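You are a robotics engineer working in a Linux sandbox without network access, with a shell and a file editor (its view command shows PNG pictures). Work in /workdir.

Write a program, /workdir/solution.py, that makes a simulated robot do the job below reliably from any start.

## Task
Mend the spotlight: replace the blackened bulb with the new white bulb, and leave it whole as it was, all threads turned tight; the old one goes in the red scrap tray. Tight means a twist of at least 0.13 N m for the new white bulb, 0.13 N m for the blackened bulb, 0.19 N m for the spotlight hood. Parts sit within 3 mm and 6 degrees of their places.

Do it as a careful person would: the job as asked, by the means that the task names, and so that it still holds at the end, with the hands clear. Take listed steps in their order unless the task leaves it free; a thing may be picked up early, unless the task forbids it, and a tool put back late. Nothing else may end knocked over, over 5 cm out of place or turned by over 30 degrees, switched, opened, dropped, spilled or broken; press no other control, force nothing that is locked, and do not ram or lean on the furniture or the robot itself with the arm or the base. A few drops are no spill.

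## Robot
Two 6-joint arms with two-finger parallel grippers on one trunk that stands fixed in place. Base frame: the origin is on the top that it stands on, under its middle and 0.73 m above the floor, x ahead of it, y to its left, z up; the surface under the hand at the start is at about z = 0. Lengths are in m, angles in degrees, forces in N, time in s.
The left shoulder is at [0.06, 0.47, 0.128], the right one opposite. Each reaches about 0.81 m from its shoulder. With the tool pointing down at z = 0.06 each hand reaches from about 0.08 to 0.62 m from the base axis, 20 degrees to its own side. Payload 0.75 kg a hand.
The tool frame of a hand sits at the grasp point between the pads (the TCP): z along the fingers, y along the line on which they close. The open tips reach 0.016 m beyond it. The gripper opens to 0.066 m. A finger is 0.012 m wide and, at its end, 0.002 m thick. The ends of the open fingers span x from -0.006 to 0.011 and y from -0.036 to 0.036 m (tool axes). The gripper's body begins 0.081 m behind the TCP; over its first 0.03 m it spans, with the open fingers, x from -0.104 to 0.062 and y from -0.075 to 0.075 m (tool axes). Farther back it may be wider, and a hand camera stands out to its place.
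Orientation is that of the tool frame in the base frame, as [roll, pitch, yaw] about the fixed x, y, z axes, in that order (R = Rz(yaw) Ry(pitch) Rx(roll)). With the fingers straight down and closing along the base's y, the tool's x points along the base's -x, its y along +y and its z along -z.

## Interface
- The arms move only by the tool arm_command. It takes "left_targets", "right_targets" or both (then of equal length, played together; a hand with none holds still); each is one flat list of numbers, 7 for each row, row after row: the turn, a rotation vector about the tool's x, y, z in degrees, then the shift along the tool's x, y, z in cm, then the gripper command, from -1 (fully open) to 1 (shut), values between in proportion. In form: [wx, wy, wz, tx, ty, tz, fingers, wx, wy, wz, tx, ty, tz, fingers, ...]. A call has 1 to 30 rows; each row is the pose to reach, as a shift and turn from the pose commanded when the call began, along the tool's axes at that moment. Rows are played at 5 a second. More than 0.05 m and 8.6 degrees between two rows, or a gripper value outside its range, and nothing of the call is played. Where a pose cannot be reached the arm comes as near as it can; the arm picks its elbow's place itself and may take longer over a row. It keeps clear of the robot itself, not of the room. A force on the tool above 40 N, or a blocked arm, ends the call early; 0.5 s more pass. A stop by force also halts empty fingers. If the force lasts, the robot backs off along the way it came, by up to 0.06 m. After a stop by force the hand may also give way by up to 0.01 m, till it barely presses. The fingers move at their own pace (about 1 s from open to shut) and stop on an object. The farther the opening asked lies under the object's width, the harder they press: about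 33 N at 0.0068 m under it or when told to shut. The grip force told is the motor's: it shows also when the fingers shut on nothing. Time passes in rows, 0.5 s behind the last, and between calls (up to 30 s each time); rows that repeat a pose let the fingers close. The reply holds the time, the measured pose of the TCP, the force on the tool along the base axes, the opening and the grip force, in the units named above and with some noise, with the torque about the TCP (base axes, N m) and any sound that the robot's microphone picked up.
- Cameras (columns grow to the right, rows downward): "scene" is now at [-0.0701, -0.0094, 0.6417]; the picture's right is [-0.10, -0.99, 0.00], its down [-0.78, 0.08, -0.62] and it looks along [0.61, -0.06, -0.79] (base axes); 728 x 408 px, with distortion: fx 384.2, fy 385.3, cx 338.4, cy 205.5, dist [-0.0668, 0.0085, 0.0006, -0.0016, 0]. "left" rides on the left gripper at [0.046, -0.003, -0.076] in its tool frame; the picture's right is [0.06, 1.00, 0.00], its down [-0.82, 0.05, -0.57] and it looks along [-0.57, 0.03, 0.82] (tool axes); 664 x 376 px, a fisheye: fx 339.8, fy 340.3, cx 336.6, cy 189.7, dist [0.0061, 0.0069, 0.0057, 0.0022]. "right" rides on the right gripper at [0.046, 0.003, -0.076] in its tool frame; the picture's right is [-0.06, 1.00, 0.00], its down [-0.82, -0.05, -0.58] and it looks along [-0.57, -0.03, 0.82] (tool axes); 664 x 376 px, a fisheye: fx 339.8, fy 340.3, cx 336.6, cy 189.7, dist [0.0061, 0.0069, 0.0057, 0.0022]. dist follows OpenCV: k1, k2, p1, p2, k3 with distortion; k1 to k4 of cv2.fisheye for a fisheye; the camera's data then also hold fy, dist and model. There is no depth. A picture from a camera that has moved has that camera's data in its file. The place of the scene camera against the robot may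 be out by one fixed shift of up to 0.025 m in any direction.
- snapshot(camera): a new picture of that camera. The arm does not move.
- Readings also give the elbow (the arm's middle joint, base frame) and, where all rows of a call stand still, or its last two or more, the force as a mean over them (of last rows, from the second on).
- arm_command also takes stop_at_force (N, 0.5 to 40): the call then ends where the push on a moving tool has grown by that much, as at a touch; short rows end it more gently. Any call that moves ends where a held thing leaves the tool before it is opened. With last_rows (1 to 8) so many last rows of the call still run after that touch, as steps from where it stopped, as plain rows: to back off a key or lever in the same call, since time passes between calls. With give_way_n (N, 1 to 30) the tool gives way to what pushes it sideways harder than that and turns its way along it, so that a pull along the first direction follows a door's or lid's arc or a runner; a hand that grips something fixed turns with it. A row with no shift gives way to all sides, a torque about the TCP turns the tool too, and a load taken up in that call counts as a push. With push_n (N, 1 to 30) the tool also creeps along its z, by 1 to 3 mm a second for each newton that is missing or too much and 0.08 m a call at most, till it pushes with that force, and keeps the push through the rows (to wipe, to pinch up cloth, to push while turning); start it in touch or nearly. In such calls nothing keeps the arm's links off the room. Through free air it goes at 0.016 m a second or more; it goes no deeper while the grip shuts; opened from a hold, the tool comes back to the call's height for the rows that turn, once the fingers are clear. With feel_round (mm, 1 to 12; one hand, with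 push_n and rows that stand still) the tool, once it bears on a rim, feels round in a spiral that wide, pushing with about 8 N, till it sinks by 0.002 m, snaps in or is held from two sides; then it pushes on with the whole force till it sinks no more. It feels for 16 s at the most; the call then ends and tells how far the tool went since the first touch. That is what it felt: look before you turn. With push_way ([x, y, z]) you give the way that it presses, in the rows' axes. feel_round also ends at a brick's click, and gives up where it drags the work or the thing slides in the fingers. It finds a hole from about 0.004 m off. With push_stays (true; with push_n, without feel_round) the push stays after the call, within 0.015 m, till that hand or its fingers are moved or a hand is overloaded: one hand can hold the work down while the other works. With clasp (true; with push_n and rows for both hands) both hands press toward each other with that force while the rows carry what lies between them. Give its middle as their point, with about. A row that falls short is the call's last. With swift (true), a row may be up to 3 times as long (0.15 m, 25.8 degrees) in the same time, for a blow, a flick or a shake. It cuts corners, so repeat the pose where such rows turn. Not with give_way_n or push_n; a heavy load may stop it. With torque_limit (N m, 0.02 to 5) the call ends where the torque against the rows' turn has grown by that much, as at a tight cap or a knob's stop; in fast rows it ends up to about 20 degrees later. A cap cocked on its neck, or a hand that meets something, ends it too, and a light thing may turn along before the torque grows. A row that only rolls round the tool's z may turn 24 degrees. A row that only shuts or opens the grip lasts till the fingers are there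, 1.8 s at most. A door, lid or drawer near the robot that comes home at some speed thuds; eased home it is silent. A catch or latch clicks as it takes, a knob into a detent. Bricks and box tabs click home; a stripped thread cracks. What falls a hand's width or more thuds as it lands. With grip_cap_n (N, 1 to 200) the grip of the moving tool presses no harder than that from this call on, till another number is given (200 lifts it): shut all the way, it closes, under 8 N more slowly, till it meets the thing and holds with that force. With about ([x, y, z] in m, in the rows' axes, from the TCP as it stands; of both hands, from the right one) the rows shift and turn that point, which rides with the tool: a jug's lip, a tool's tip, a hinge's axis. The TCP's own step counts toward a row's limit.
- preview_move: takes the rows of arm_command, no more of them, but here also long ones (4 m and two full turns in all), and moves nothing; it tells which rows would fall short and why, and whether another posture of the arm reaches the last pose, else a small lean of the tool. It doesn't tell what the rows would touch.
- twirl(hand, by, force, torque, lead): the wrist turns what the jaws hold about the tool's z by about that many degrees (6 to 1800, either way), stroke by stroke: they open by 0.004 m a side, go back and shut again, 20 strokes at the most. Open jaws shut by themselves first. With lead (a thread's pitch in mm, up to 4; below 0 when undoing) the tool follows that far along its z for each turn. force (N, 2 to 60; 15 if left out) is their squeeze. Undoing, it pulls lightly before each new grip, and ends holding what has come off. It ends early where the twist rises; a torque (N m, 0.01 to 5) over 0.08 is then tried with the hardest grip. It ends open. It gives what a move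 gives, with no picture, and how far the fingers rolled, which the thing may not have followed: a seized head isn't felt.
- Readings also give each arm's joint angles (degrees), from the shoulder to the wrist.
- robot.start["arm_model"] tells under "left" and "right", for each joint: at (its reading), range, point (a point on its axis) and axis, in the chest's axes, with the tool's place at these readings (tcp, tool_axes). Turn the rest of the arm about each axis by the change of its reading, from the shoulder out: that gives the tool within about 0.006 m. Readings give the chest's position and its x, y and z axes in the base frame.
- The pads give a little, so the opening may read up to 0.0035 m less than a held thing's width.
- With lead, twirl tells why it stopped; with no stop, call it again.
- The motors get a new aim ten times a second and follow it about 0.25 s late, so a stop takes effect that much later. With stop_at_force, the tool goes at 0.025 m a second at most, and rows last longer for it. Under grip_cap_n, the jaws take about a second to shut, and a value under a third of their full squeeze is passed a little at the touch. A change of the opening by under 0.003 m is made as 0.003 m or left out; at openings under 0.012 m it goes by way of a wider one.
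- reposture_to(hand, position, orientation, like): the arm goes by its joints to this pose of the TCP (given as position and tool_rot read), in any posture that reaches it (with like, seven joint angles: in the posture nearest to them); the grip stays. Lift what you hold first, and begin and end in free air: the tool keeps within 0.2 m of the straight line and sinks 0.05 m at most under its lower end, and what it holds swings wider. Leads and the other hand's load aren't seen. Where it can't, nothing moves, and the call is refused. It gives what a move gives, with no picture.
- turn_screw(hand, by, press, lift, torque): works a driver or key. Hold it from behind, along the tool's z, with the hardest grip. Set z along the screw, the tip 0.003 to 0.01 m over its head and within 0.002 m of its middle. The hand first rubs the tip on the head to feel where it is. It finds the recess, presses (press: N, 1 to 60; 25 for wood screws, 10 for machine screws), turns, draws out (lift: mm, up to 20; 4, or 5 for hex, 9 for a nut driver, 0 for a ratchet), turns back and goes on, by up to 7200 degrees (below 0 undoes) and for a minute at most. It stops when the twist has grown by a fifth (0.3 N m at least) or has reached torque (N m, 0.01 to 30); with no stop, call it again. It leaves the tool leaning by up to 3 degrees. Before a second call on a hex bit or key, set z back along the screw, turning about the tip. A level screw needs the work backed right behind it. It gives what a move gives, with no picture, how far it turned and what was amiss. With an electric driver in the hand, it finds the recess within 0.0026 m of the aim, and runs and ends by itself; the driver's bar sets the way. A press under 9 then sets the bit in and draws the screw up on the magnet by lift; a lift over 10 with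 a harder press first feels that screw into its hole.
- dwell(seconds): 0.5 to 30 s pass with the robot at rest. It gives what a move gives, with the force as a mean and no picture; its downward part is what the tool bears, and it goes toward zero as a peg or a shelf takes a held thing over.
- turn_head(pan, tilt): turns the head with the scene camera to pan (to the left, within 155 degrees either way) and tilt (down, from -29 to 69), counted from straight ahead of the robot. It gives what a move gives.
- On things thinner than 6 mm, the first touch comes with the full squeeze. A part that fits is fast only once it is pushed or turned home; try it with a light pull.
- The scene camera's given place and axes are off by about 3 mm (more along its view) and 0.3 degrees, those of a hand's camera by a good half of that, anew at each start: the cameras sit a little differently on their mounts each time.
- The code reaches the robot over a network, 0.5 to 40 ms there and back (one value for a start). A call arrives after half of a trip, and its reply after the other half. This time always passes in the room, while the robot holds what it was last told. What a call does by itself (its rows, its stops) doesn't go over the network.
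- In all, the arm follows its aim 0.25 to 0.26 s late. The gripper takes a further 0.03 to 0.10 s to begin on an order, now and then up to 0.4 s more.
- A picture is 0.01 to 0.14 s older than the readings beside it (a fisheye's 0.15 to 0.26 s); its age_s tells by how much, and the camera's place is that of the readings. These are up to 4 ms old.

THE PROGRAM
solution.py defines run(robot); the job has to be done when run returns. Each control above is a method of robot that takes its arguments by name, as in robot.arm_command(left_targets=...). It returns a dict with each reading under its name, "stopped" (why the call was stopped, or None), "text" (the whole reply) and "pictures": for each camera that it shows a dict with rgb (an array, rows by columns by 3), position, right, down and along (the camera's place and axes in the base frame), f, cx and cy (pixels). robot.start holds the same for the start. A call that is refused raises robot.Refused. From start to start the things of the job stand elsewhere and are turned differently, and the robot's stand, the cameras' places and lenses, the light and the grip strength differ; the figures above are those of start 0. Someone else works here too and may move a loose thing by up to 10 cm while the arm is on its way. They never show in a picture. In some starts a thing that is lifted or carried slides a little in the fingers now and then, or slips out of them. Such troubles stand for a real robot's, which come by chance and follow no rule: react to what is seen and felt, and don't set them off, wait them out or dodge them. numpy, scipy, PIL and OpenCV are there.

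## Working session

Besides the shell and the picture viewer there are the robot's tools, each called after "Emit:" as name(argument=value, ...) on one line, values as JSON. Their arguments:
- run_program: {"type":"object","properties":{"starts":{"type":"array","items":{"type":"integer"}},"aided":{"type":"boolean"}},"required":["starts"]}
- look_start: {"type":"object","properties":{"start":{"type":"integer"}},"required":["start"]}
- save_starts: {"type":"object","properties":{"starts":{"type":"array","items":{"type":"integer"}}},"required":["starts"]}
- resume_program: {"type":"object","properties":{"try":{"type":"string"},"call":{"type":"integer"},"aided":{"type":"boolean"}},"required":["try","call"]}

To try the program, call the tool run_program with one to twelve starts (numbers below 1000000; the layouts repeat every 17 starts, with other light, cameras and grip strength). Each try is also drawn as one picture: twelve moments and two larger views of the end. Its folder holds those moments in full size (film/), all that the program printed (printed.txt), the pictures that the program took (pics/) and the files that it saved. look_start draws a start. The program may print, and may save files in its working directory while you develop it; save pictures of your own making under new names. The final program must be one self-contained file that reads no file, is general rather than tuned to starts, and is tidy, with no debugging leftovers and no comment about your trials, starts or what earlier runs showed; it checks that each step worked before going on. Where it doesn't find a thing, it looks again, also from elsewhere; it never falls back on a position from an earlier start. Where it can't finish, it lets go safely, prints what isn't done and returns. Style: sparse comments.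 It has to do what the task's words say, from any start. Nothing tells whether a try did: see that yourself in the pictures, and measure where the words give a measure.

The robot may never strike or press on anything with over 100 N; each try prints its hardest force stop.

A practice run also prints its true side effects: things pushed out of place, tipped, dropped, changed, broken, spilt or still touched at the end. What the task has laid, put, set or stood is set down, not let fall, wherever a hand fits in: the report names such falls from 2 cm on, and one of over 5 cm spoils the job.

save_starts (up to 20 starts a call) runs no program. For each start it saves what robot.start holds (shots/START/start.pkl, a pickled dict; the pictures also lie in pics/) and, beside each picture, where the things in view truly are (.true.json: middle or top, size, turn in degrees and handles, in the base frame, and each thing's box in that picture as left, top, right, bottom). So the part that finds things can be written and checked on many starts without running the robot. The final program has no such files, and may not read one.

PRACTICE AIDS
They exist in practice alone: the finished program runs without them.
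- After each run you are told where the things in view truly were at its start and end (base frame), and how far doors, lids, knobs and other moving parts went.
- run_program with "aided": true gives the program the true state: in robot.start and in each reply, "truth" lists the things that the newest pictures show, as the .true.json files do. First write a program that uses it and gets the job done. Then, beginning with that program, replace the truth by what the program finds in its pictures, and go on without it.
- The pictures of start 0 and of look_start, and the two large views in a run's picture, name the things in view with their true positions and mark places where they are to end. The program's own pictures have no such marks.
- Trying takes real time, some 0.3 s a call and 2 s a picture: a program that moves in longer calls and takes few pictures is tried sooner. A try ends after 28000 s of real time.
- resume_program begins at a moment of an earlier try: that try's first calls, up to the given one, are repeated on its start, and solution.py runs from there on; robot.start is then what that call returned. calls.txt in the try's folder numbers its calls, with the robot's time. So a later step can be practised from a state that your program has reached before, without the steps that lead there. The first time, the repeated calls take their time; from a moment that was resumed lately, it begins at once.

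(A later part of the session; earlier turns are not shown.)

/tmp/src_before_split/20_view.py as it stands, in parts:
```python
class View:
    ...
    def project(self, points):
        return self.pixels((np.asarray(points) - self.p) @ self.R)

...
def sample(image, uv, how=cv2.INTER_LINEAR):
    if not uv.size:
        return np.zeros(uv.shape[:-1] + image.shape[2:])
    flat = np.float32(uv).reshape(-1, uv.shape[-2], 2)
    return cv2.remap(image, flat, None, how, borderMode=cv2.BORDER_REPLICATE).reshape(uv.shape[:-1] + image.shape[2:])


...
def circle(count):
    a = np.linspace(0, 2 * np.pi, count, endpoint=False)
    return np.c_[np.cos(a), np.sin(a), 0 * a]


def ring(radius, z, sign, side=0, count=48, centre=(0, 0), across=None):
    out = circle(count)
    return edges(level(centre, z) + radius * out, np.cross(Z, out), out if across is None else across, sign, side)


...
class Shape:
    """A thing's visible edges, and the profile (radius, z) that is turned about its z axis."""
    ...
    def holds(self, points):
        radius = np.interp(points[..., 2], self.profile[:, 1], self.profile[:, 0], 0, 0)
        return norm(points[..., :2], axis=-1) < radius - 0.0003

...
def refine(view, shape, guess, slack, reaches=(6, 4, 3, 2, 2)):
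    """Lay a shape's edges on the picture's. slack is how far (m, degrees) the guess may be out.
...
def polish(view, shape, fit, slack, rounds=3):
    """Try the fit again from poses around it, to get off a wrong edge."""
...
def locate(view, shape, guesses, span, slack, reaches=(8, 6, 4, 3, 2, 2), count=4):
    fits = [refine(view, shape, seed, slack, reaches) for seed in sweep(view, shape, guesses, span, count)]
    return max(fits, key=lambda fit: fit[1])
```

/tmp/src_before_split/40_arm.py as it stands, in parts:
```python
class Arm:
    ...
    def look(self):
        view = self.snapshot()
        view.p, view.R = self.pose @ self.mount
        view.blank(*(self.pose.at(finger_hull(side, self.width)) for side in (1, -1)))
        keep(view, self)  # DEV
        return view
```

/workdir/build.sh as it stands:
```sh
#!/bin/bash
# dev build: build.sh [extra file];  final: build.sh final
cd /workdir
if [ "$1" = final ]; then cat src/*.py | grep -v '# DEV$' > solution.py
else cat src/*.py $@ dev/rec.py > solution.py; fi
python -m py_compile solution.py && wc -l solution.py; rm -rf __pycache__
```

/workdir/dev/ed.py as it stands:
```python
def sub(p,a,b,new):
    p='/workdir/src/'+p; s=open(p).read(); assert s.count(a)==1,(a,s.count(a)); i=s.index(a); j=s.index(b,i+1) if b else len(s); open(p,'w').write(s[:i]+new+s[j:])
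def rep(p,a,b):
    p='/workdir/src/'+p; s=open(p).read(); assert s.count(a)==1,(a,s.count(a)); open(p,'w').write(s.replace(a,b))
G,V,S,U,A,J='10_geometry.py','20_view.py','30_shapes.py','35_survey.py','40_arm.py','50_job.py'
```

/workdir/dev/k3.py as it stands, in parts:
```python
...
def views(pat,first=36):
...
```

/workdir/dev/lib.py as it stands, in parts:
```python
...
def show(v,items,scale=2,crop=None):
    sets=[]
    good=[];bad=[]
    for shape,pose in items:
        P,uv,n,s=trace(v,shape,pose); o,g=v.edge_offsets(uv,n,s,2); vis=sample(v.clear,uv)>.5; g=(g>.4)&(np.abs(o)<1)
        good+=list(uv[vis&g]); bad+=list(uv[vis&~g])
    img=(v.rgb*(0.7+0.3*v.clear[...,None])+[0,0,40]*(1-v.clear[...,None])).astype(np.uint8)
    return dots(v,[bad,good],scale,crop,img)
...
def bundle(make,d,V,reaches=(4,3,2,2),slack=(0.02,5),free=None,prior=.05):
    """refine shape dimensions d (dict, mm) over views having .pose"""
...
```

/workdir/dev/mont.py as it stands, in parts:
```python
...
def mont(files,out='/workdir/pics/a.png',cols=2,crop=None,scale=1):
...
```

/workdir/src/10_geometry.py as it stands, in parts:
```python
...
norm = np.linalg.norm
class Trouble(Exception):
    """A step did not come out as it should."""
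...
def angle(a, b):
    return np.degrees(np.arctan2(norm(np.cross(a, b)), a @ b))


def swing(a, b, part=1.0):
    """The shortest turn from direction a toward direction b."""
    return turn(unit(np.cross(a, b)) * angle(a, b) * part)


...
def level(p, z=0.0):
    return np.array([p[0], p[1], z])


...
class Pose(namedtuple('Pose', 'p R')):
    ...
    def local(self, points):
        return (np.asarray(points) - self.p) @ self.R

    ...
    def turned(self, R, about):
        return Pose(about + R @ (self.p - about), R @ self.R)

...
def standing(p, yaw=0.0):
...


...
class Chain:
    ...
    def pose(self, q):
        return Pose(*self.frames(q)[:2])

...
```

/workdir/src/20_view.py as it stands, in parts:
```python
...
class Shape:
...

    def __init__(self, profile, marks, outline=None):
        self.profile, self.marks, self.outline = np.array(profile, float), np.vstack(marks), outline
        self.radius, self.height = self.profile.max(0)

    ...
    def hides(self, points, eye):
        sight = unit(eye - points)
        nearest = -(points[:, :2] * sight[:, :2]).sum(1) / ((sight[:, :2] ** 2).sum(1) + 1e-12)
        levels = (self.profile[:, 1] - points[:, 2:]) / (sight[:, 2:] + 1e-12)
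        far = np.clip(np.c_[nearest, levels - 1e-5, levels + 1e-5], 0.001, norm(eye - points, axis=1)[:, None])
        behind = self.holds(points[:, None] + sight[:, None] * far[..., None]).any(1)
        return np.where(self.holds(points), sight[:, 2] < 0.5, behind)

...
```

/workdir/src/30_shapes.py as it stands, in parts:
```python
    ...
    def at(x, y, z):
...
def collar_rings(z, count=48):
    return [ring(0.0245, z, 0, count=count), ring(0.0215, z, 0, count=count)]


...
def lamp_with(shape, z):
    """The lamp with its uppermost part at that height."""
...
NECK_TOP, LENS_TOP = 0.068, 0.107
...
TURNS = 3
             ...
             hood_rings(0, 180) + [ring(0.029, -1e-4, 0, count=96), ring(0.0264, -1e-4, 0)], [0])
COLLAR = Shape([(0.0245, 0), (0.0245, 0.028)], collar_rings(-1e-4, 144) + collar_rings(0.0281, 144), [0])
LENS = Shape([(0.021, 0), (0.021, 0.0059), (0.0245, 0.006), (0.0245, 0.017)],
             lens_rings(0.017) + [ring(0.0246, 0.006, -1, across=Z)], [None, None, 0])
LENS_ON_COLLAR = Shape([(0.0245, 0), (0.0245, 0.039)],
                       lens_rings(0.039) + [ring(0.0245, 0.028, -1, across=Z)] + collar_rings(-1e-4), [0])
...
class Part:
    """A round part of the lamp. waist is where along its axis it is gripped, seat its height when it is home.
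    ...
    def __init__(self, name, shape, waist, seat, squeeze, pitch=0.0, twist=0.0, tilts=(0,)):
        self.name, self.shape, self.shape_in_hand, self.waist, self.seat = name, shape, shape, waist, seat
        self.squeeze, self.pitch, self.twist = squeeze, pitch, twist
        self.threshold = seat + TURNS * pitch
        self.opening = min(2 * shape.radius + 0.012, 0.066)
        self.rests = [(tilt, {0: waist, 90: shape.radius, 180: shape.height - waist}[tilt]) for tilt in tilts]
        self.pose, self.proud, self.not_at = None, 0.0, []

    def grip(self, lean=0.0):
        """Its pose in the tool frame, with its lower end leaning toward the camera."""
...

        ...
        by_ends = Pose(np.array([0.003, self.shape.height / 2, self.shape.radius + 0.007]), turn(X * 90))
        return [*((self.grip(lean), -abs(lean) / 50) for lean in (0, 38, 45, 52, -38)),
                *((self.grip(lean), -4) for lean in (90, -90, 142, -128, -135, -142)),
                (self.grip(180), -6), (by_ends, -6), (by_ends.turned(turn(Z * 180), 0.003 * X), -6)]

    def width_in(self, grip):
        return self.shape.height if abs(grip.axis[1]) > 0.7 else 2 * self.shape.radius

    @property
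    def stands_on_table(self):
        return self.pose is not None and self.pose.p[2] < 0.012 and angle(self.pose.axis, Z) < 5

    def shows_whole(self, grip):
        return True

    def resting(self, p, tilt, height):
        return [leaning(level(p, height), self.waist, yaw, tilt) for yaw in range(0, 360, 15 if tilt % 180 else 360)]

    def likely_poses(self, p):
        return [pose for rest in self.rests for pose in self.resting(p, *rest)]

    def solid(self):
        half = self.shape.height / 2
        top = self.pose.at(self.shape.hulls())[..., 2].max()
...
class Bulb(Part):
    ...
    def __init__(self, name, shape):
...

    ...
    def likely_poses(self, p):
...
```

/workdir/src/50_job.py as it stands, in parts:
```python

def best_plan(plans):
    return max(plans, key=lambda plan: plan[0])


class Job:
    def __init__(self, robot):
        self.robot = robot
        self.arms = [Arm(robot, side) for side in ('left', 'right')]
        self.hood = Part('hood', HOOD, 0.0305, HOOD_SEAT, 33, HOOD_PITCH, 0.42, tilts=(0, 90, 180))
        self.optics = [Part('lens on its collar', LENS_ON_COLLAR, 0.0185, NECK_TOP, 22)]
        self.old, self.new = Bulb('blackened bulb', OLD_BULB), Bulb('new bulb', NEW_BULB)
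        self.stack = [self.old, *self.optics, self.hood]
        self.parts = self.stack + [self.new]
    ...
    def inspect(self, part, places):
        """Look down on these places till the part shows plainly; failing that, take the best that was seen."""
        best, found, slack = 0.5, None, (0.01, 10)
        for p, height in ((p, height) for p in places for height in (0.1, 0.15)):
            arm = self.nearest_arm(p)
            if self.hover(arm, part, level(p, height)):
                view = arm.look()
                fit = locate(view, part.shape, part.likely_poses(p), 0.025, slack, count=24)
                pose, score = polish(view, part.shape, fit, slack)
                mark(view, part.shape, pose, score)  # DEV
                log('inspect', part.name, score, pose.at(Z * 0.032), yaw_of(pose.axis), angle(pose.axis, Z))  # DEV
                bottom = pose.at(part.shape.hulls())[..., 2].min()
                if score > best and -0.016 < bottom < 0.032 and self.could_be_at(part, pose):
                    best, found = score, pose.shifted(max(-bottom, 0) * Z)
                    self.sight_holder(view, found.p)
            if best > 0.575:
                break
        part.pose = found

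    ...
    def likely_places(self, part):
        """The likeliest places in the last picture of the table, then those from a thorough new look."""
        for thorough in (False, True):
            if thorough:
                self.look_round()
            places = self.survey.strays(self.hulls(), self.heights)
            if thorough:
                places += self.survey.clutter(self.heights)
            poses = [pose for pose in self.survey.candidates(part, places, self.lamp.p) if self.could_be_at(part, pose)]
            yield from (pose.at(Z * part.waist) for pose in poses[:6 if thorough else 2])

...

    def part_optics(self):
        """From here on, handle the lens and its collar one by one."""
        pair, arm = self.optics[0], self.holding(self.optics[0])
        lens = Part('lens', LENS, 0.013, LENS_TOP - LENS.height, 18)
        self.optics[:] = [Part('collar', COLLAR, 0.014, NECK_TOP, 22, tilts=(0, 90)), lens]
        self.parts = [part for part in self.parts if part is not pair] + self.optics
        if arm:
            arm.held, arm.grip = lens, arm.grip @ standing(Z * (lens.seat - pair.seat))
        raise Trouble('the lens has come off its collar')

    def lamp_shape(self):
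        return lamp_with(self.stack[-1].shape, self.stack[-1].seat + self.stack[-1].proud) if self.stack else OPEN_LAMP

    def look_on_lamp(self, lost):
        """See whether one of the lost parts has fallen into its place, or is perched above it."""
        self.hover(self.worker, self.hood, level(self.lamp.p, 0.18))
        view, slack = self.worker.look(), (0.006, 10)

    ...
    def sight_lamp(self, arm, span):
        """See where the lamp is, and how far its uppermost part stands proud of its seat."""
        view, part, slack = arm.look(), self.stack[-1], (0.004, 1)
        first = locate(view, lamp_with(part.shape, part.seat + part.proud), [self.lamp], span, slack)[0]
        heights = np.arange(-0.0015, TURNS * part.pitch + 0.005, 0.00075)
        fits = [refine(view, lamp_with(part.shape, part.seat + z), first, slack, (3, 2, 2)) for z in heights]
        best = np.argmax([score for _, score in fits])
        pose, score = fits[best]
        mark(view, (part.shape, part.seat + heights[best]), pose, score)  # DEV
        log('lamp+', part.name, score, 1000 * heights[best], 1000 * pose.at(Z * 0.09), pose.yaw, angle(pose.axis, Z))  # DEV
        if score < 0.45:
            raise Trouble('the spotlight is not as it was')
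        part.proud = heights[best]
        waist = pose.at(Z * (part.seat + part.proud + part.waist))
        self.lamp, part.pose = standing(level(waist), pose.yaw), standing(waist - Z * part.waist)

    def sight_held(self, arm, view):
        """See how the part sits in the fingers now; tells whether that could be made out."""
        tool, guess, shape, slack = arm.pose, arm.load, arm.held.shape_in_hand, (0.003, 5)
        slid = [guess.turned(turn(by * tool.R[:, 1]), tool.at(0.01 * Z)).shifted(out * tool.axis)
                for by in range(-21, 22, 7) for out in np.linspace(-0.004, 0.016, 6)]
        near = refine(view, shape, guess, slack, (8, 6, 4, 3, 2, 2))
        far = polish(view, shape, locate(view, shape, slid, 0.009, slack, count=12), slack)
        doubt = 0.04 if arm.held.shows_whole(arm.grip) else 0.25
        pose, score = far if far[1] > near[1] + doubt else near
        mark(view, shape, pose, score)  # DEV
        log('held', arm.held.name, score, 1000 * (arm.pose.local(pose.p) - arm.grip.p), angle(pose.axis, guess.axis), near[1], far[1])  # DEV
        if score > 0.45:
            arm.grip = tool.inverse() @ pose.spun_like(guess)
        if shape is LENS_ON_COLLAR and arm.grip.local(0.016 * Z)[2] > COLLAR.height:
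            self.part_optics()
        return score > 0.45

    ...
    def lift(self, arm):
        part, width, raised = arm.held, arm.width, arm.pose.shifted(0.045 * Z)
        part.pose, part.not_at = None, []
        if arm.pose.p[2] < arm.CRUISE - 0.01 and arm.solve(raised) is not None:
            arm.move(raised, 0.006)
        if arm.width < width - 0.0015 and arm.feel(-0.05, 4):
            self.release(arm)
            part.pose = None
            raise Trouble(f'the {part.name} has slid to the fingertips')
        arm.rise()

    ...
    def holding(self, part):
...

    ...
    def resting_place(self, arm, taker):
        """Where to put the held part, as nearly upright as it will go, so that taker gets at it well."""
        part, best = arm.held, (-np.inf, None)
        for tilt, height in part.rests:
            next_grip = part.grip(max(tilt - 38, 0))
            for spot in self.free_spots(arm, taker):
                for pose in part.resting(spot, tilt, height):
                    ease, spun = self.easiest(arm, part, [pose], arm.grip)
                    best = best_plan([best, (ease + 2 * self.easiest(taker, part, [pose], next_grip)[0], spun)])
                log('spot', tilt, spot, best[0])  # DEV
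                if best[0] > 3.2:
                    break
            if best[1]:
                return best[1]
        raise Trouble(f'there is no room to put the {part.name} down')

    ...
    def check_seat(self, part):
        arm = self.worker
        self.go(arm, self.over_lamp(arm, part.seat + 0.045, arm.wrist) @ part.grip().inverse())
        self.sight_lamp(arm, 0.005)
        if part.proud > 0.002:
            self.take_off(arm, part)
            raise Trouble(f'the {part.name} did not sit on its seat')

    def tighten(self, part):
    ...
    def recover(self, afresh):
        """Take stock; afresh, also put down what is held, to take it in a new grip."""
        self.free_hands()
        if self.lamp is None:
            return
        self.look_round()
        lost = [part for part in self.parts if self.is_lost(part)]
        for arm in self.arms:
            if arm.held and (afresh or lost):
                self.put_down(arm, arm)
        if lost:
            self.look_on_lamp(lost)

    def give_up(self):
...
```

```bash
cd /workdir && grep -H "inspect collar\|sight collar\|held collar\|lamp+ collar" runs/0[34]*/log.txt | cut -c6-150 | head -70; cat dev/lib.py
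```

```text
039_start75/log.txt:c182 p22 t248 lamp+ collar 0.656 -1.5 [120.6  71.7  89.3] 1.25 0.6372
039_start75/log.txt:c185 p23 t251 lamp+ collar 0.6175 -0.75 [120.6  72.1  88.7] 1.35 0.4341
039_start75/log.txt:c196 p24 t264 held collar 0.6278 [-0.712  0.11  -0.102] 0.9978 0.6278 0.6305
039_start75/log.txt:c213 p25 t281 inspect collar 0.6551 [0.34  0.043 0.03 ] 46.84 0.776
039_start75/log.txt:c401 p45 t544 sight collar 0.5798 [340.8  43.6  -2.5] [ 1.2  1.1 -2.8] 0.0153
039_start75/log.txt:c405 p46 t548 sight collar 0.5475 [340.8  43.6  -2.7] [-0.038  0.023 -0.216] 0.01833
039_start75/log.txt:c415 p47 t559 held collar 0.5543 [0.823 0.152 0.957] 0.605 0.5543 0.5572
039_start75/log.txt:c419 p48 t564 held collar 0.6525 [-0.059 -0.225  0.161] 1.458 0.6525 0.6573
039_start75/log.txt:c445 p49 t586 lamp+ collar 0.6935 -1.5 [119.6  74.6  89. ] 0.4406 0.06607
039_start76/log.txt:c164 p21 t222 lamp+ collar 0.6956 -0.75 [222.  -76.3  86.6] -16.94 0.3857
039_start76/log.txt:c167 p22 t226 lamp+ collar 0.4106 -1.5 [220.5 -77.1  90.4] -16.71 1.099
039_start76/log.txt:c179 p24 t246 lamp+ collar 0.7051 -1.5 [222.  -76.4  86.5] -17.08 0.3162
039_start76/log.txt:c183 p25 t251 lamp+ collar 0.6606 -1.5 [222.3 -76.1  86.2] -17.17 0.2404
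039_start76/log.txt:c192 p26 t263 held collar 0.6211 [ 0.9 -0.1 -1.3] 0.5847 0.6211 0.6269
039_start76/log.txt:c209 p27 t280 inspect collar 0.5389 [ 0.401 -0.366  0.03 ] -6.226 0.7677
039_start76/log.txt:c214 p28 t285 inspect collar 0.689 [ 0.402 -0.366  0.023] -119.3 14.4
039_start76/log.txt:c409 p48 t547 sight collar 0.398 [ 403.8 -359.3  -10.1] [ -2.5  -0.  -16.2] 9.142
039_start76/log.txt:c414 p49 t553 sight collar 0.3594 [ 401.9 -361.5   -9. ] [-1.9 -2.2  1.1] 6.55
039_start76/log.txt:c430 p52 t579 inspect collar 0.587 [ 0.402 -0.366  0.028] 77.95 0.1406
039_start76/log.txt:c435 p53 t586 sight collar 0.4927 [ 401.  -365.8   -4.5] [-0.8  0.2 -4.5] 0.005327
039_start76/log.txt:c438 p54 t589 sight collar 0.5685 [ 400.4 -365.9   -4.7] [-0.535 -0.121 -0.28 ] 0.02032
039_start76/log.txt:c448 p55 t603 held collar 0.6258 [ 0.02  -0.203  0.173] 0.5723 0.6258 0.6327
039_start76/log.txt:c452 p56 t608 held collar 0.6065 [-0.104 -0.062 -0.044] 0.3764 0.6065 0.6103
039_start76/log.txt:c480 p57 t631 lamp+ collar 0.7173 -1.5 [220.3 -77.4  86. ] -16.54 0.4259
044_start210/log.txt:c415 p50 t572 inspect collar 0.5396 [ 0.265 -0.303  0.022] -115.6 27.76
044_start210/log.txt:c420 p51 t577 inspect collar 0.6904 [ 0.262 -0.305  0.029] -140.5 26.2
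044_start210/log.txt:c425 p52 t584 sight collar 0.5846 [ 268.1 -299.5    2.1] [-4.8 -3.7 -8.6] 16.03
044_start210/log.txt:c429 p53 t588 sight collar 0.6145 [ 266.6 -299.5    0.2] [-1.6 -0.  -2. ] 14.31
044_start210/log.txt:c453 p57 t627 inspect collar 0.6331 [ 0.263 -0.304  0.035] 5.755 0.104
044_start210/log.txt:c458 p58 t634 sight collar 0.5458 [ 263.4 -303.8    2.3] [ 0.6  0.1 -1.2] 0.002577
044_start210/log.txt:c461 p59 t637 sight collar 0.4589 [ 263.7 -303.9    1. ] [ 0.3 -0.2 -1.2] 0.01698
044_start210/log.txt:c475 p60 t652 held collar 0.6409 [-0.587  0.087  0.835] 1.094 0.6409 0.6434
044_start210/log.txt:c479 p61 t657 held collar 0.5938 [-0.095  0.115  0.201] 0.1137 0.5938 0.6035
044_start210/log.txt:c501 p62 t677 lamp+ collar 0.6937 -1.5 [255.8 -11.9  88.3] -3.563 0.2213
import sys; sys.path.insert(0,'/workdir/dev')
from tools import *
import time, copy
for _f in sorted(glob.glob('/workdir/src/*.py')): exec(compile(open(_f).read(),_f,'exec'))
from scipy.optimize import least_squares
LAY=pickle.load(open('/workdir/dev/layouts.pkl','rb'))
def rpy(a): return Rotation.from_euler('xyz',a,degrees=True).as_matrix()
def load(d):
    import zlib
    if not os.path.isdir(d): d=f'/workdir/runs/{d}'
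    return pickle.loads(zlib.decompress(open(d+'/log.pkz','rb').read())) if os.path.exists(d+'/log.pkz') else pickle.load(open(d+'/log.pkl','rb'))
def shots(run):
    """views of a run with .side,.tool(read pose),.width,.truth,.call"""
    d=f'/workdir/runs/{run}'
    if not os.path.isdir(d): d=glob.glob(d+'*')[0]
    L=load(d)
    fs=sorted([f for f in glob.glob(d+'/pics/*.png') if not os.path.basename(f).startswith('000')],key=lambda f:int(os.path.basename(f).split('_')[0]))
    out=[];last=L[0][2];k=0
    for i,(n,kw,r) in enumerate(L):
        if n=='snapshot':
            if k>=len(fs): break
            v=View(loadpic(fs[k])); v.file=fs[k]; k+=1; s=v.side=kw['camera']; v.call=i; v.truth={t['name']:t for t in r.get('truth',[])}; v.notes=r.get('notes',[]); v.reply=last
            if s!='scene': v.tool=Pose(np.array(last[s+'_position']),rpy(last[s+'_tool_rot'])); v.width=last[s+'_gripper_width']
            out.append(v)
        elif 'left_position' in r: last=r
    return out
def show(v,items,scale=2,crop=None):
    sets=[]
    good=[];bad=[]
    for shape,pose in items:
        P,uv,n,s=trace(v,shape,pose); o,g=v.edge_offsets(uv,n,s,2); vis=sample(v.clear,uv)>.5; g=(g>.4)&(np.abs(o)<1)
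        good+=list(uv[vis&g]); bad+=list(uv[vis&~g])
    img=(v.rgb*(0.7+0.3*v.clear[...,None])+[0,0,40]*(1-v.clear[...,None])).astype(np.uint8)
    return dots(v,[bad,good],scale,crop,img)
ID=Pose(np.zeros(3),np.eye(3))
def mount_of(v):
    w=copy.copy(v); w.p,w.R=v.tool.inverse()@Pose(v.p,v.R)
    f,sc=locate(w,FINGERS,[ID],0.006,(0.003,0.2))
    return f.inverse()@Pose(w.p,w.R)
def start_mounts(s):
    st=pickle.load(open(f'/workdir/shots/{s}/start.pkl','rb')); M={}
    for side in ('left','right'):
        v=View(st['pictures'][side]); v.tool=Pose(np.array(st[side+'_position']),rpy(st[side+'_tool_rot'])); M[side]=mount_of(v)
    return M
def prep(V,M=None):
    M=M or {}
    for v in V:
        if v.side=='scene': continue
        if v.side not in M: M[v.side]=mount_of(v)
        v.p,v.R=v.tool@M[v.side]
        for s in (1,-1): v.blank(v.tool.at(finger_hull(s,v.width)))
    return V
def bundle(make,d,V,reaches=(4,3,2,2),slack=(0.02,5),free=None,prior=.05):
    """refine shape dimensions d (dict, mm) over views having .pose"""
    d=dict(d); free=free or list(d)
    for reach in reaches:
        S=make({k:x/1000 for k,x in d.items()}); A=np.eye(len(free))*prior; b=np.zeros(len(free)); rs=[]
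        Sk=[make({k:(x+0.01*(k==f))/1000 for k,x in d.items()}) for f in free]
        for v in V:
            v.pose,v.sc=refine(v,S,v.pose,slack,(reach,reach))
            P,uv,n,sg=trace(v,S,v.pose); o,g=v.edge_offsets(uv,n,sg,reach); g=g*(sample(v.clear,uv)>.5)
            pull=np.stack([((v.project(P+1e-5*e)-uv)*n).sum(1) for e in np.eye(3)],1)/1e-5
            J=np.hstack([pull,np.cross(P-v.pose.p,pull)]); eye=v.pose.local(v.p); K=[]
            for s2 in Sk:
                E2=np.vstack([s2.marks,s2.contour(eye)]) if s2.outline else s2.marks
                Q=v.pose.at(E2[:,:3]); j=norm(Q[None]-P[:,None],axis=2).argmin(1)
                K.append(np.clip(((v.project(Q[j])-uv)*n).sum(1)/0.01,-8,8)*(norm(Q[j]-P,axis=1)<3e-4))
            w=g/np.sqrt(1+(o/(reach/3))**2); K=np.array(K).T*w[:,None]; J=J*w[:,None]
            K=K-J@np.linalg.lstsq(J,K,rcond=1e-6)[0]; A+=K.T@K; b+=K.T@(o*w); rs+=list(o[g>.4])
        z=np.linalg.solve(A,b)
        for f,x in zip(free,z): d[f]+=x
    sd=np.sqrt(np.diag(np.linalg.inv(A)))
    print({k:(round(d[k],2),round(float(s),2)) for k,s in zip(free,sd)}.__repr__().replace('np.float64',''),'res',np.median(np.abs(rs)),'share',np.percentile([v.sc for v in V],[0,10,50]).round(2))
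    return d
def log(*a): print('  ',*a,end=';')

def mark(*a): pass
def keep(*a): pass
```

```bash
cd /workdir/dev && python fits.py 044_start210:50 51 52 53 57 58 59 60 61 cols=3 scale=.8
```

```text
(no output)
```

View /workdir/pics/a.png

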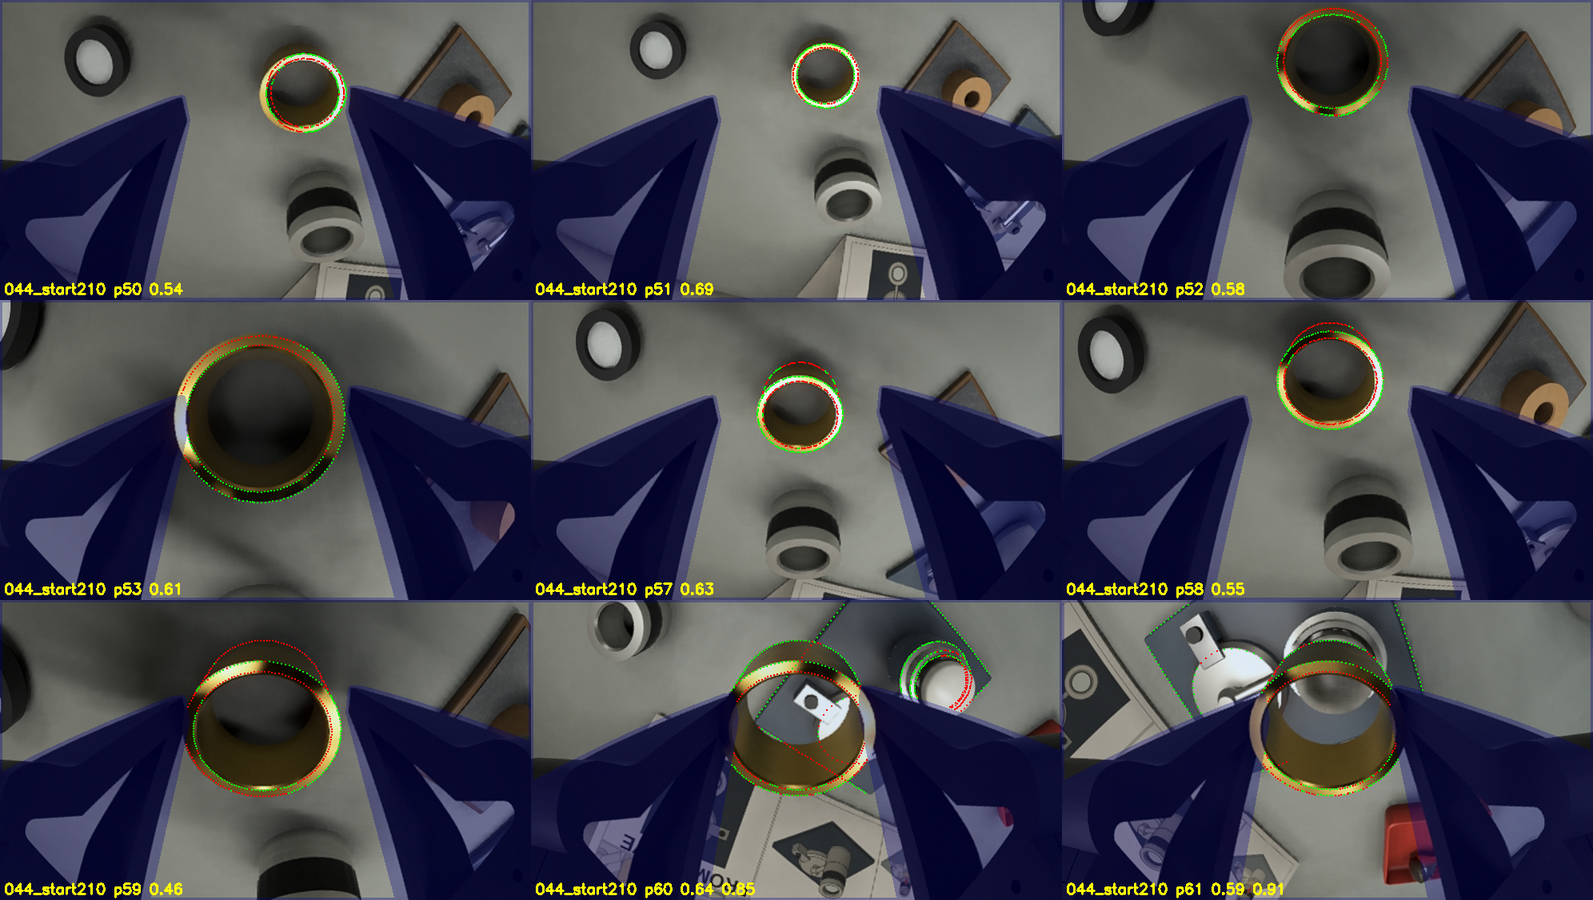

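```bash
cd /workdir/dev && python - <<'E'
from ed import *
rep(V,'''    def __init__(self, profile, marks, outline=None):
        self.profile, self.marks, self.outline = np.array(profile, float), np.vstack(marks), outline
''','''    def __init__(self, profile, marks, outline=None, bore=0.0):
        self.profile, self.marks, self.outline, self.bore = np.array(profile, float), np.vstack(marks), outline, bore
''')
rep(V,'''        behind = self.holds(points[:, None] + sight[:, None] * far[..., None]).any(1)
''','''        passed = points[:, None] + sight[:, None] * far[..., None]
        behind = self.holds(passed).any(1) & (norm(passed[..., :2], axis=-1) >= self.bore).any(1)
''')
E
cat > m1.py <<'E'
from k3 import *
V=[]
for pat in ('inspect collar','sight collar','held collar'):
    for run,pic,v,p,s in views(pat,37):
        v.name=f'{run}:{pic}'; v.kind=pat; v.old=p
        if pat!='held collar': p=p.turned(swing(p.axis,Z),p.at(Z*0.028))
        v.pose=p; V.append(v)
def make(d):
    return Shape([(d['ro'],0),(d['ro'],0.028)],[ring(d['ro'],0.0281,0,count=144),ring(d['ri'],0.0281,0,count=144),ring(d['rob'],-1e-4,0,count=144),ring(d['rib'],-1e-4,0,count=144)],[0],d['ri'])
if __name__=='__main__':
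    d=bundle(make,dict(ro=24.5,ri=20.8,rob=24.5,rib=20.8),V,(6,4,3,2,2),free=['ri','rib','rob'])
    S=make({k:x/1000 for k,x in d.items()})
    for v in V: print(v.name,v.kind,'%.2f'%v.sc,(1000*v.pose.p).round(1),'%.1f'%angle(v.pose.axis,Z))
    mont([show(v,[(S,v.pose)],1) for v in V if '210' in v.name],cols=3,scale=.8)
E
python m1.py
```

```text
{'ri': ((20.93), 0.01), 'rib': ((20.61), 0.02), 'rob': ((24.61), 0.03)} res 0.25 share [0.29 0.61 0.71]
039_start75:25 inspect collar 0.77 [340.   42.3  -2. ] 0.6
039_start76:27 inspect collar 0.62 [ 400.9 -365.8   -2.1] 0.7
039_start76:28 inspect collar 0.71 [ 401.  -365.7   -1.2] 0.5
039_start76:52 inspect collar 0.66 [ 401.5 -366.    -1.9] 0.5
044_start210:50 inspect collar 0.74 [ 263.1 -304.1    3.7] 0.5
044_start210:51 inspect collar 0.76 [ 262.5 -303.9    4.2] 0.7
044_start210:57 inspect collar 0.74 [ 262.9 -303.9    3.6] 0.3
039_start75:45 sight collar 0.74 [340.8  43.5  -2.4] 0.4
039_start75:46 sight collar 0.73 [340.8  43.6  -2.6] 0.3
039_start76:48 sight collar 0.43 [ 402.5 -359.8   -9.1] 8.9
039_start76:49 sight collar 0.29 [ 401.4 -364.2   -9. ] 1.8
039_start76:53 sight collar 0.61 [ 400.7 -365.7   -3.6] 0.4
039_start76:54 sight collar 0.65 [ 400.4 -365.9   -4.4] 0.4
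044_start210:52 sight collar 0.71 [ 263.3 -304.2    1.2] 0.3
044_start210:53 sight collar 0.65 [ 263.4 -304.1    0.3] 0.5
044_start210:58 sight collar 0.69 [ 263.2 -303.8    2.7] 0.2
044_start210:59 sight collar 0.61 [ 263.6 -304.1    1.8] 0.1
039_start75:24 held collar 0.83 [338.8  42.2  41.1] 0.6
039_start75:47 held collar 0.69 [194.  136.1 154.1] 0.9
039_start75:48 held collar 0.74 [120.7  71.4 106.2] 0.6
039_start76:26 held collar 0.77 [ 400.5 -362.5   43.9] 0.7
039_start76:55 held collar 0.74 [ 128.4 -120.   146.3] 1.2
039_start76:56 held collar 0.77 [223.5 -75.2 106.9] 0.8
044_start210:60 held collar 0.86 [ 300.5 -104.   139.6] 0.6
044_start210:61 held collar 0.68 [259.1 -11.7 105.1] 0.5
```

View /workdir/pics/a.png

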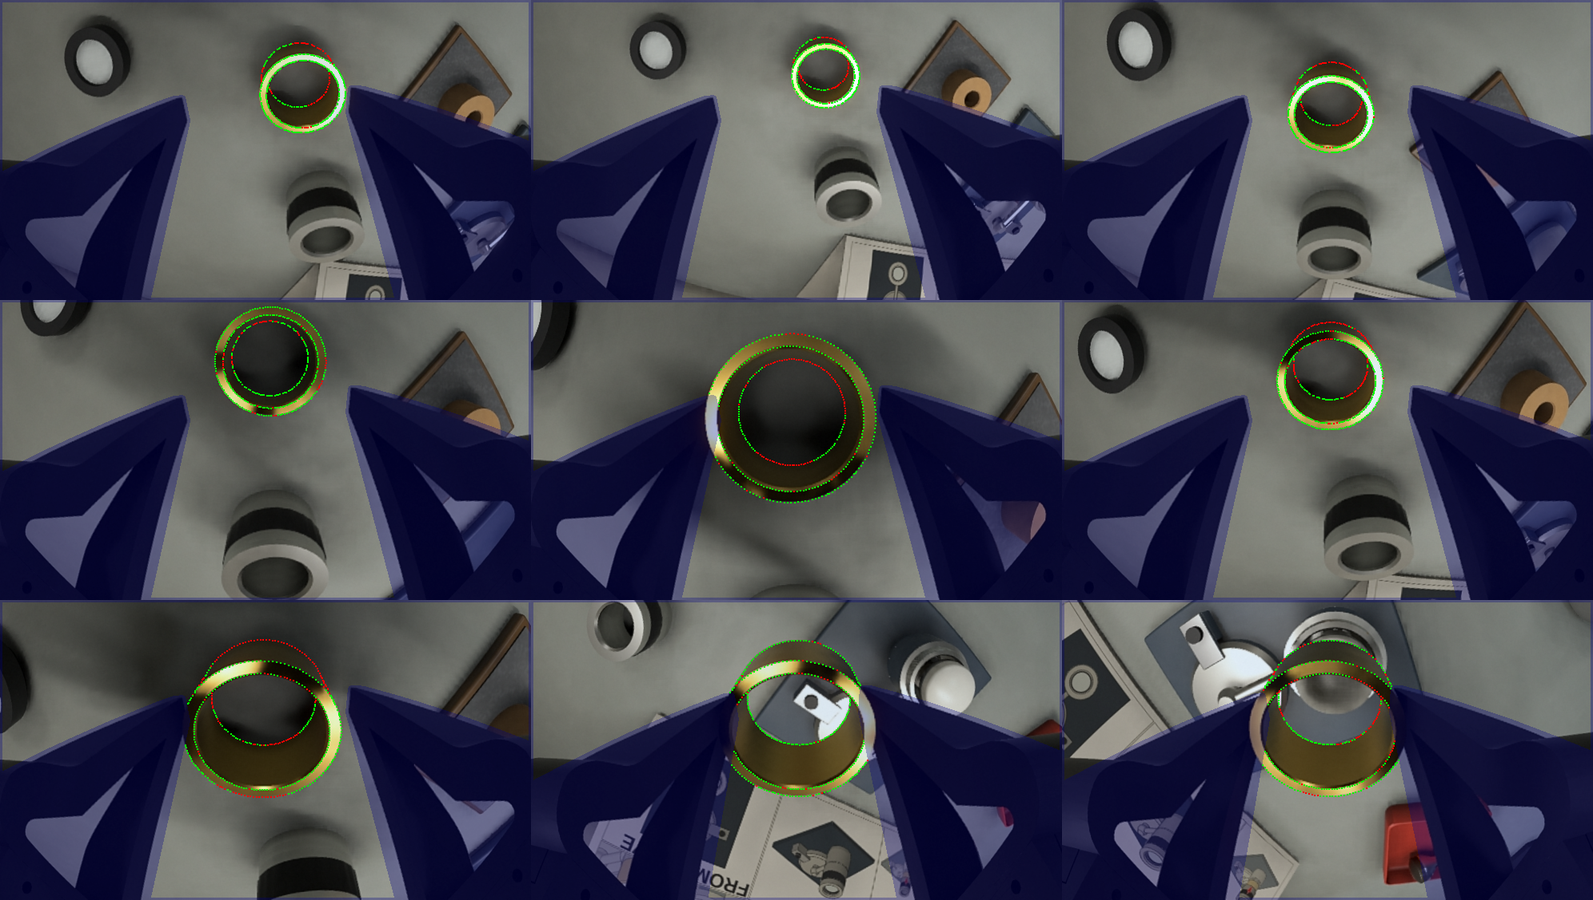

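```bash
cd /workdir/dev && python - <<'E'
from ed import *
rep(S,"ring(0.0215, z, 0, count=count)]","ring(0.0208, z, 0, count=count)]")
rep(S,"collar_rings(0.0281, 144), [0])","collar_rings(0.0281, 144), [0], 0.0209)")
rep(S,"LENS = Shape([(0.021, 0), (0.021, 0.0059),","LENS = Shape([(0.0205, 0), (0.0205, 0.0059),")
rep(S,"self.pose, self.proud, self.not_at = None, 0.0, []","self.pose, self.proud, self.maybe_at, self.not_at = None, 0.0, [], []")
rep(J,'''def best_plan(plans):
    return max(plans, key=lambda plan: plan[0])
''','''def best_plan(plans):
    return max(plans, key=lambda plan: plan[0])


def shows_brass(view, pose):
    """Whether the picture has the collar's colour where its wall should be."""
    facing = circle(48)[circle(48) @ pose.local(view.p) > COLLAR.radius + 0.008]
    uv = view.project(pose.at(np.vstack([facing * COLLAR.radius + Z * z for z in (0.006, 0.012, 0.018)])))
    warmth = np.float32((view.rgb[..., 0] + 4.0) / (view.rgb[..., 2] + 4.0))
    wall = sample(warmth, uv[sample(view.clear, uv) > 0.5])
    return len(wall) < 10 or np.median(wall) > 1.07 * np.median(warmth)
''')
rep(J,'''        """The likeliest places in the last picture of the table, then those from a thorough new look."""
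''','''        """The likeliest places in the last picture of the table, then those from a thorough new look."""
        yield from part.maybe_at
''')
rep(J,"-0.016 < bottom < 0.032","-0.016 < bottom < 0.042")
sub(J,"    def part_optics(self):","    def lamp_shape(self):",'''    def part_optics(self):
        """From here on, handle the lens and its collar one by one. The collar has to be sought."""
        before, arm = self.optics[-1], self.holding(self.optics[-1])
        collar = Part('collar', COLLAR, 0.014, NECK_TOP, 22, tilts=(0, 90))
        lens = Part('lens', LENS, 0.013, LENS_TOP - LENS.height, 18)
        self.stack, self.parts = ([part for part in parts if part not in self.optics]
                                  for parts in (self.stack, self.parts + [collar, lens]))
        self.optics[:] = collar, lens
        on_top = standing(Z * (lens.seat - before.seat))
        if arm:
            arm.held, arm.grip = lens, arm.grip @ on_top
        elif before.pose:
            lens.pose = before.pose @ on_top
            collar.maybe_at = lens.maybe_at = [lens.pose.p]
        raise Trouble('the lens has come off its collar')

''')
rep(J,"heights = np.arange(-0.0015, TURNS * part.pitch + 0.005, 0.00075)","heights = np.arange(-0.006 if part is self.optics[-1] else -0.0015, TURNS * part.pitch + 0.005, 0.00075)")
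rep(J,'''        if shape is LENS_ON_COLLAR and arm.grip.local(0.016 * Z)[2] > COLLAR.height:
            self.part_optics()
''','''        if shape is LENS_ON_COLLAR and arm.tip_height > 0.016:
            if arm.tip_height > COLLAR.height or not shows_brass(view, arm.load):
                self.part_optics()
''')
rep(A,'''    @property
    def wrist(self):
''','''    @property
    def tip_height(self):
        """How far the fingertips are above the held part's lower end."""
        return self.grip.local(0.016 * Z)[2]

    @property
    def wrist(self):
''')
rep(J,"part.pose, part.not_at = None, []\n        if arm","part.pose, part.maybe_at, part.not_at = None, [], []\n        if arm")
rep(J,"for pose in part.resting(spot, tilt, height):","for pose in part.resting(spot, tilt, height + max(0.004 - arm.tip_height, 0)):")
rep(J,'''        self.sight_lamp(arm, 0.005)
        if part.proud > 0.002:
''','''        self.sight_lamp(arm, 0.005)
        if part.proud < -0.0035:
            self.part_optics()
        if part.proud > 0.002:
''')
rep(J,'''        if lost:
            self.look_on_lamp(lost)
''','''        if lost and not any(part.pose and part.pose.p[2] > NECK_TOP for part in self.parts if part not in self.stack):
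            self.look_on_lamp(lost)
''')
E
cat > m2.py <<'E'
from k3 import *
part=Part('collar', COLLAR, 0.014, NECK_TOP, 22, tilts=(0, 90))
for run,pic,v,p,s in views('inspect collar',37):
    for d in ((0,0,0),(0.012,-0.01,0),(-0.01,0.012,0)):
        slack=(0.01,10); fit=locate(v,COLLAR,part.likely_poses(p.at(Z*.014)+d),0.025,slack,count=24); q,sc=polish(v,COLLAR,fit,slack)
        print(run,pic,'%.2f -> %.2f'%(s,sc),(1000*q.p).round(1),'%.1f'%angle(q.axis,Z),end=' | ')
    print()
E
python m2.py
cat > m3.py <<'E'
from k3 import *
import collections
for pat,shape,seat in (('lamp+ lens on',LENS_ON_COLLAR,NECK_TOP),('lamp+ lens 0',LENS,0.09),('lamp+ collar',COLLAR,NECK_TOP)):
    C=collections.defaultdict(list)
    for run,pic,v,p,s in views(pat,37):
        if shape is LENS_ON_COLLAR and pic<30: continue
        slack=(0.004,1); first=locate(v,lamp_with(shape,seat),[standing(level(p.p),p.yaw)],0.005,slack)[0]
        H=np.arange(-0.006,0.005,0.00075); F=[refine(v,lamp_with(shape,seat+z),first,slack,(3,2,2))[1] for z in H]
        C[round(1000*H[np.argmax(F)],2)].append('%s:%d %.2f/%.2f'%(run,pic,max(F[:4]),max(F[4:])))
    print(pat)
    for k in sorted(C): print('  ',k,len(C[k]),C[k][:5])
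E
python m3.py
```

```text
039_start75 25 0.66 -> 0.80 [339.8  42.5  -1.7] 0.6 | 039_start75 25 0.66 -> 0.80 [339.8  42.6  -1.6] 0.5 | 039_start75 25 0.66 -> 0.80 [339.8  42.5  -1.7] 0.6 | 
039_start76 27 0.54 -> 0.62 [ 400.7 -366.    -1.7] 0.6 | 039_start76 27 0.54 -> 0.62 [ 400.8 -365.8   -2. ] 0.9 | 039_start76 27 0.54 -> 0.62 [ 400.7 -366.    -1.7] 0.6 | 
039_start76 28 0.69 -> 0.71 [ 400.8 -365.9   -0.7] 0.4 | 039_start76 28 0.69 -> 0.71 [ 400.8 -365.9   -0.7] 0.2 | 039_start76 28 0.69 -> 0.72 [ 400.8 -366.    -0.6] 0.3 | 
039_start76 52 0.59 -> 0.67 [ 401.3 -366.1   -1.5] 0.3 | 039_start76 52 0.59 -> 0.67 [ 401.3 -366.1   -1.5] 0.4 | 039_start76 52 0.59 -> 0.67 [ 401.2 -366.1   -1.4] 0.3 | 
044_start210 50 0.54 -> 0.75 [ 262.7 -304.2    4.3] 0.6 | 044_start210 50 0.54 -> 0.75 [ 262.7 -304.2    4.3] 0.6 | 044_start210 50 0.54 -> 0.49 [ 271.2 -295.6   -8. ] 14.5 | 
044_start210 51 0.69 -> 0.76 [ 262.2 -304.     4.7] 0.7 | 044_start210 51 0.69 -> 0.76 [ 262.2 -303.9    4.7] 0.9 | 044_start210 51 0.69 -> 0.76 [ 262.2 -303.9    4.7] 0.8 | 
044_start210 57 0.63 -> 0.74 [ 262.5 -304.     4. ] 0.4 | 044_start210 57 0.63 -> 0.74 [ 262.5 -304.     4. ] 0.5 | 044_start210 57 0.63 -> 0.74 [ 262.5 -304.     4. ] 0.4 | 
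lamp+ lens on
   -5.25 2 ['044_start248:45 0.84/0.79', '044_start261:41 0.85/0.77']
   -1.5 2 ['043_start2017:42 0.75/0.86', '043_start79:42 0.73/0.85']
   -0.75 24 ['037_start4:43 0.72/0.83', '037_start52:41 0.67/0.82', '037_start59:41 0.70/0.83', '037_start79:49 0.71/0.83', '038_start69:43 0.68/0.81']
   -0.0 8 ['037_start0:41 0.70/0.83', '037_start70:41 0.67/0.83', '039_start71:45 0.74/0.85', '043_start120:45 0.55/0.76', '043_start69:41 0.67/0.79']
lamp+ lens 0
   -0.75 2 ['039_start76:62 0.74/0.84', '044_start210:67 0.72/0.84']
   -0.0 1 ['039_start75:54 0.66/0.79']
lamp+ collar
   -2.25 2 ['039_start76:22 0.70/0.74', '039_start76:25 0.45/0.73']
   -0.75 3 ['039_start76:21 0.75/0.85', '039_start76:24 0.72/0.83', '039_start76:57 0.73/0.85']
   -0.0 4 ['039_start75:22 0.68/0.79', '039_start75:23 0.43/0.74', '039_start75:49 0.68/0.76', '044_start210:62 0.66/0.81']
```

```bash
cd /workdir && ./build.sh && awk 'length>120 && !/# DEV/' src/*.py
```

```text
1710 solution.py
```

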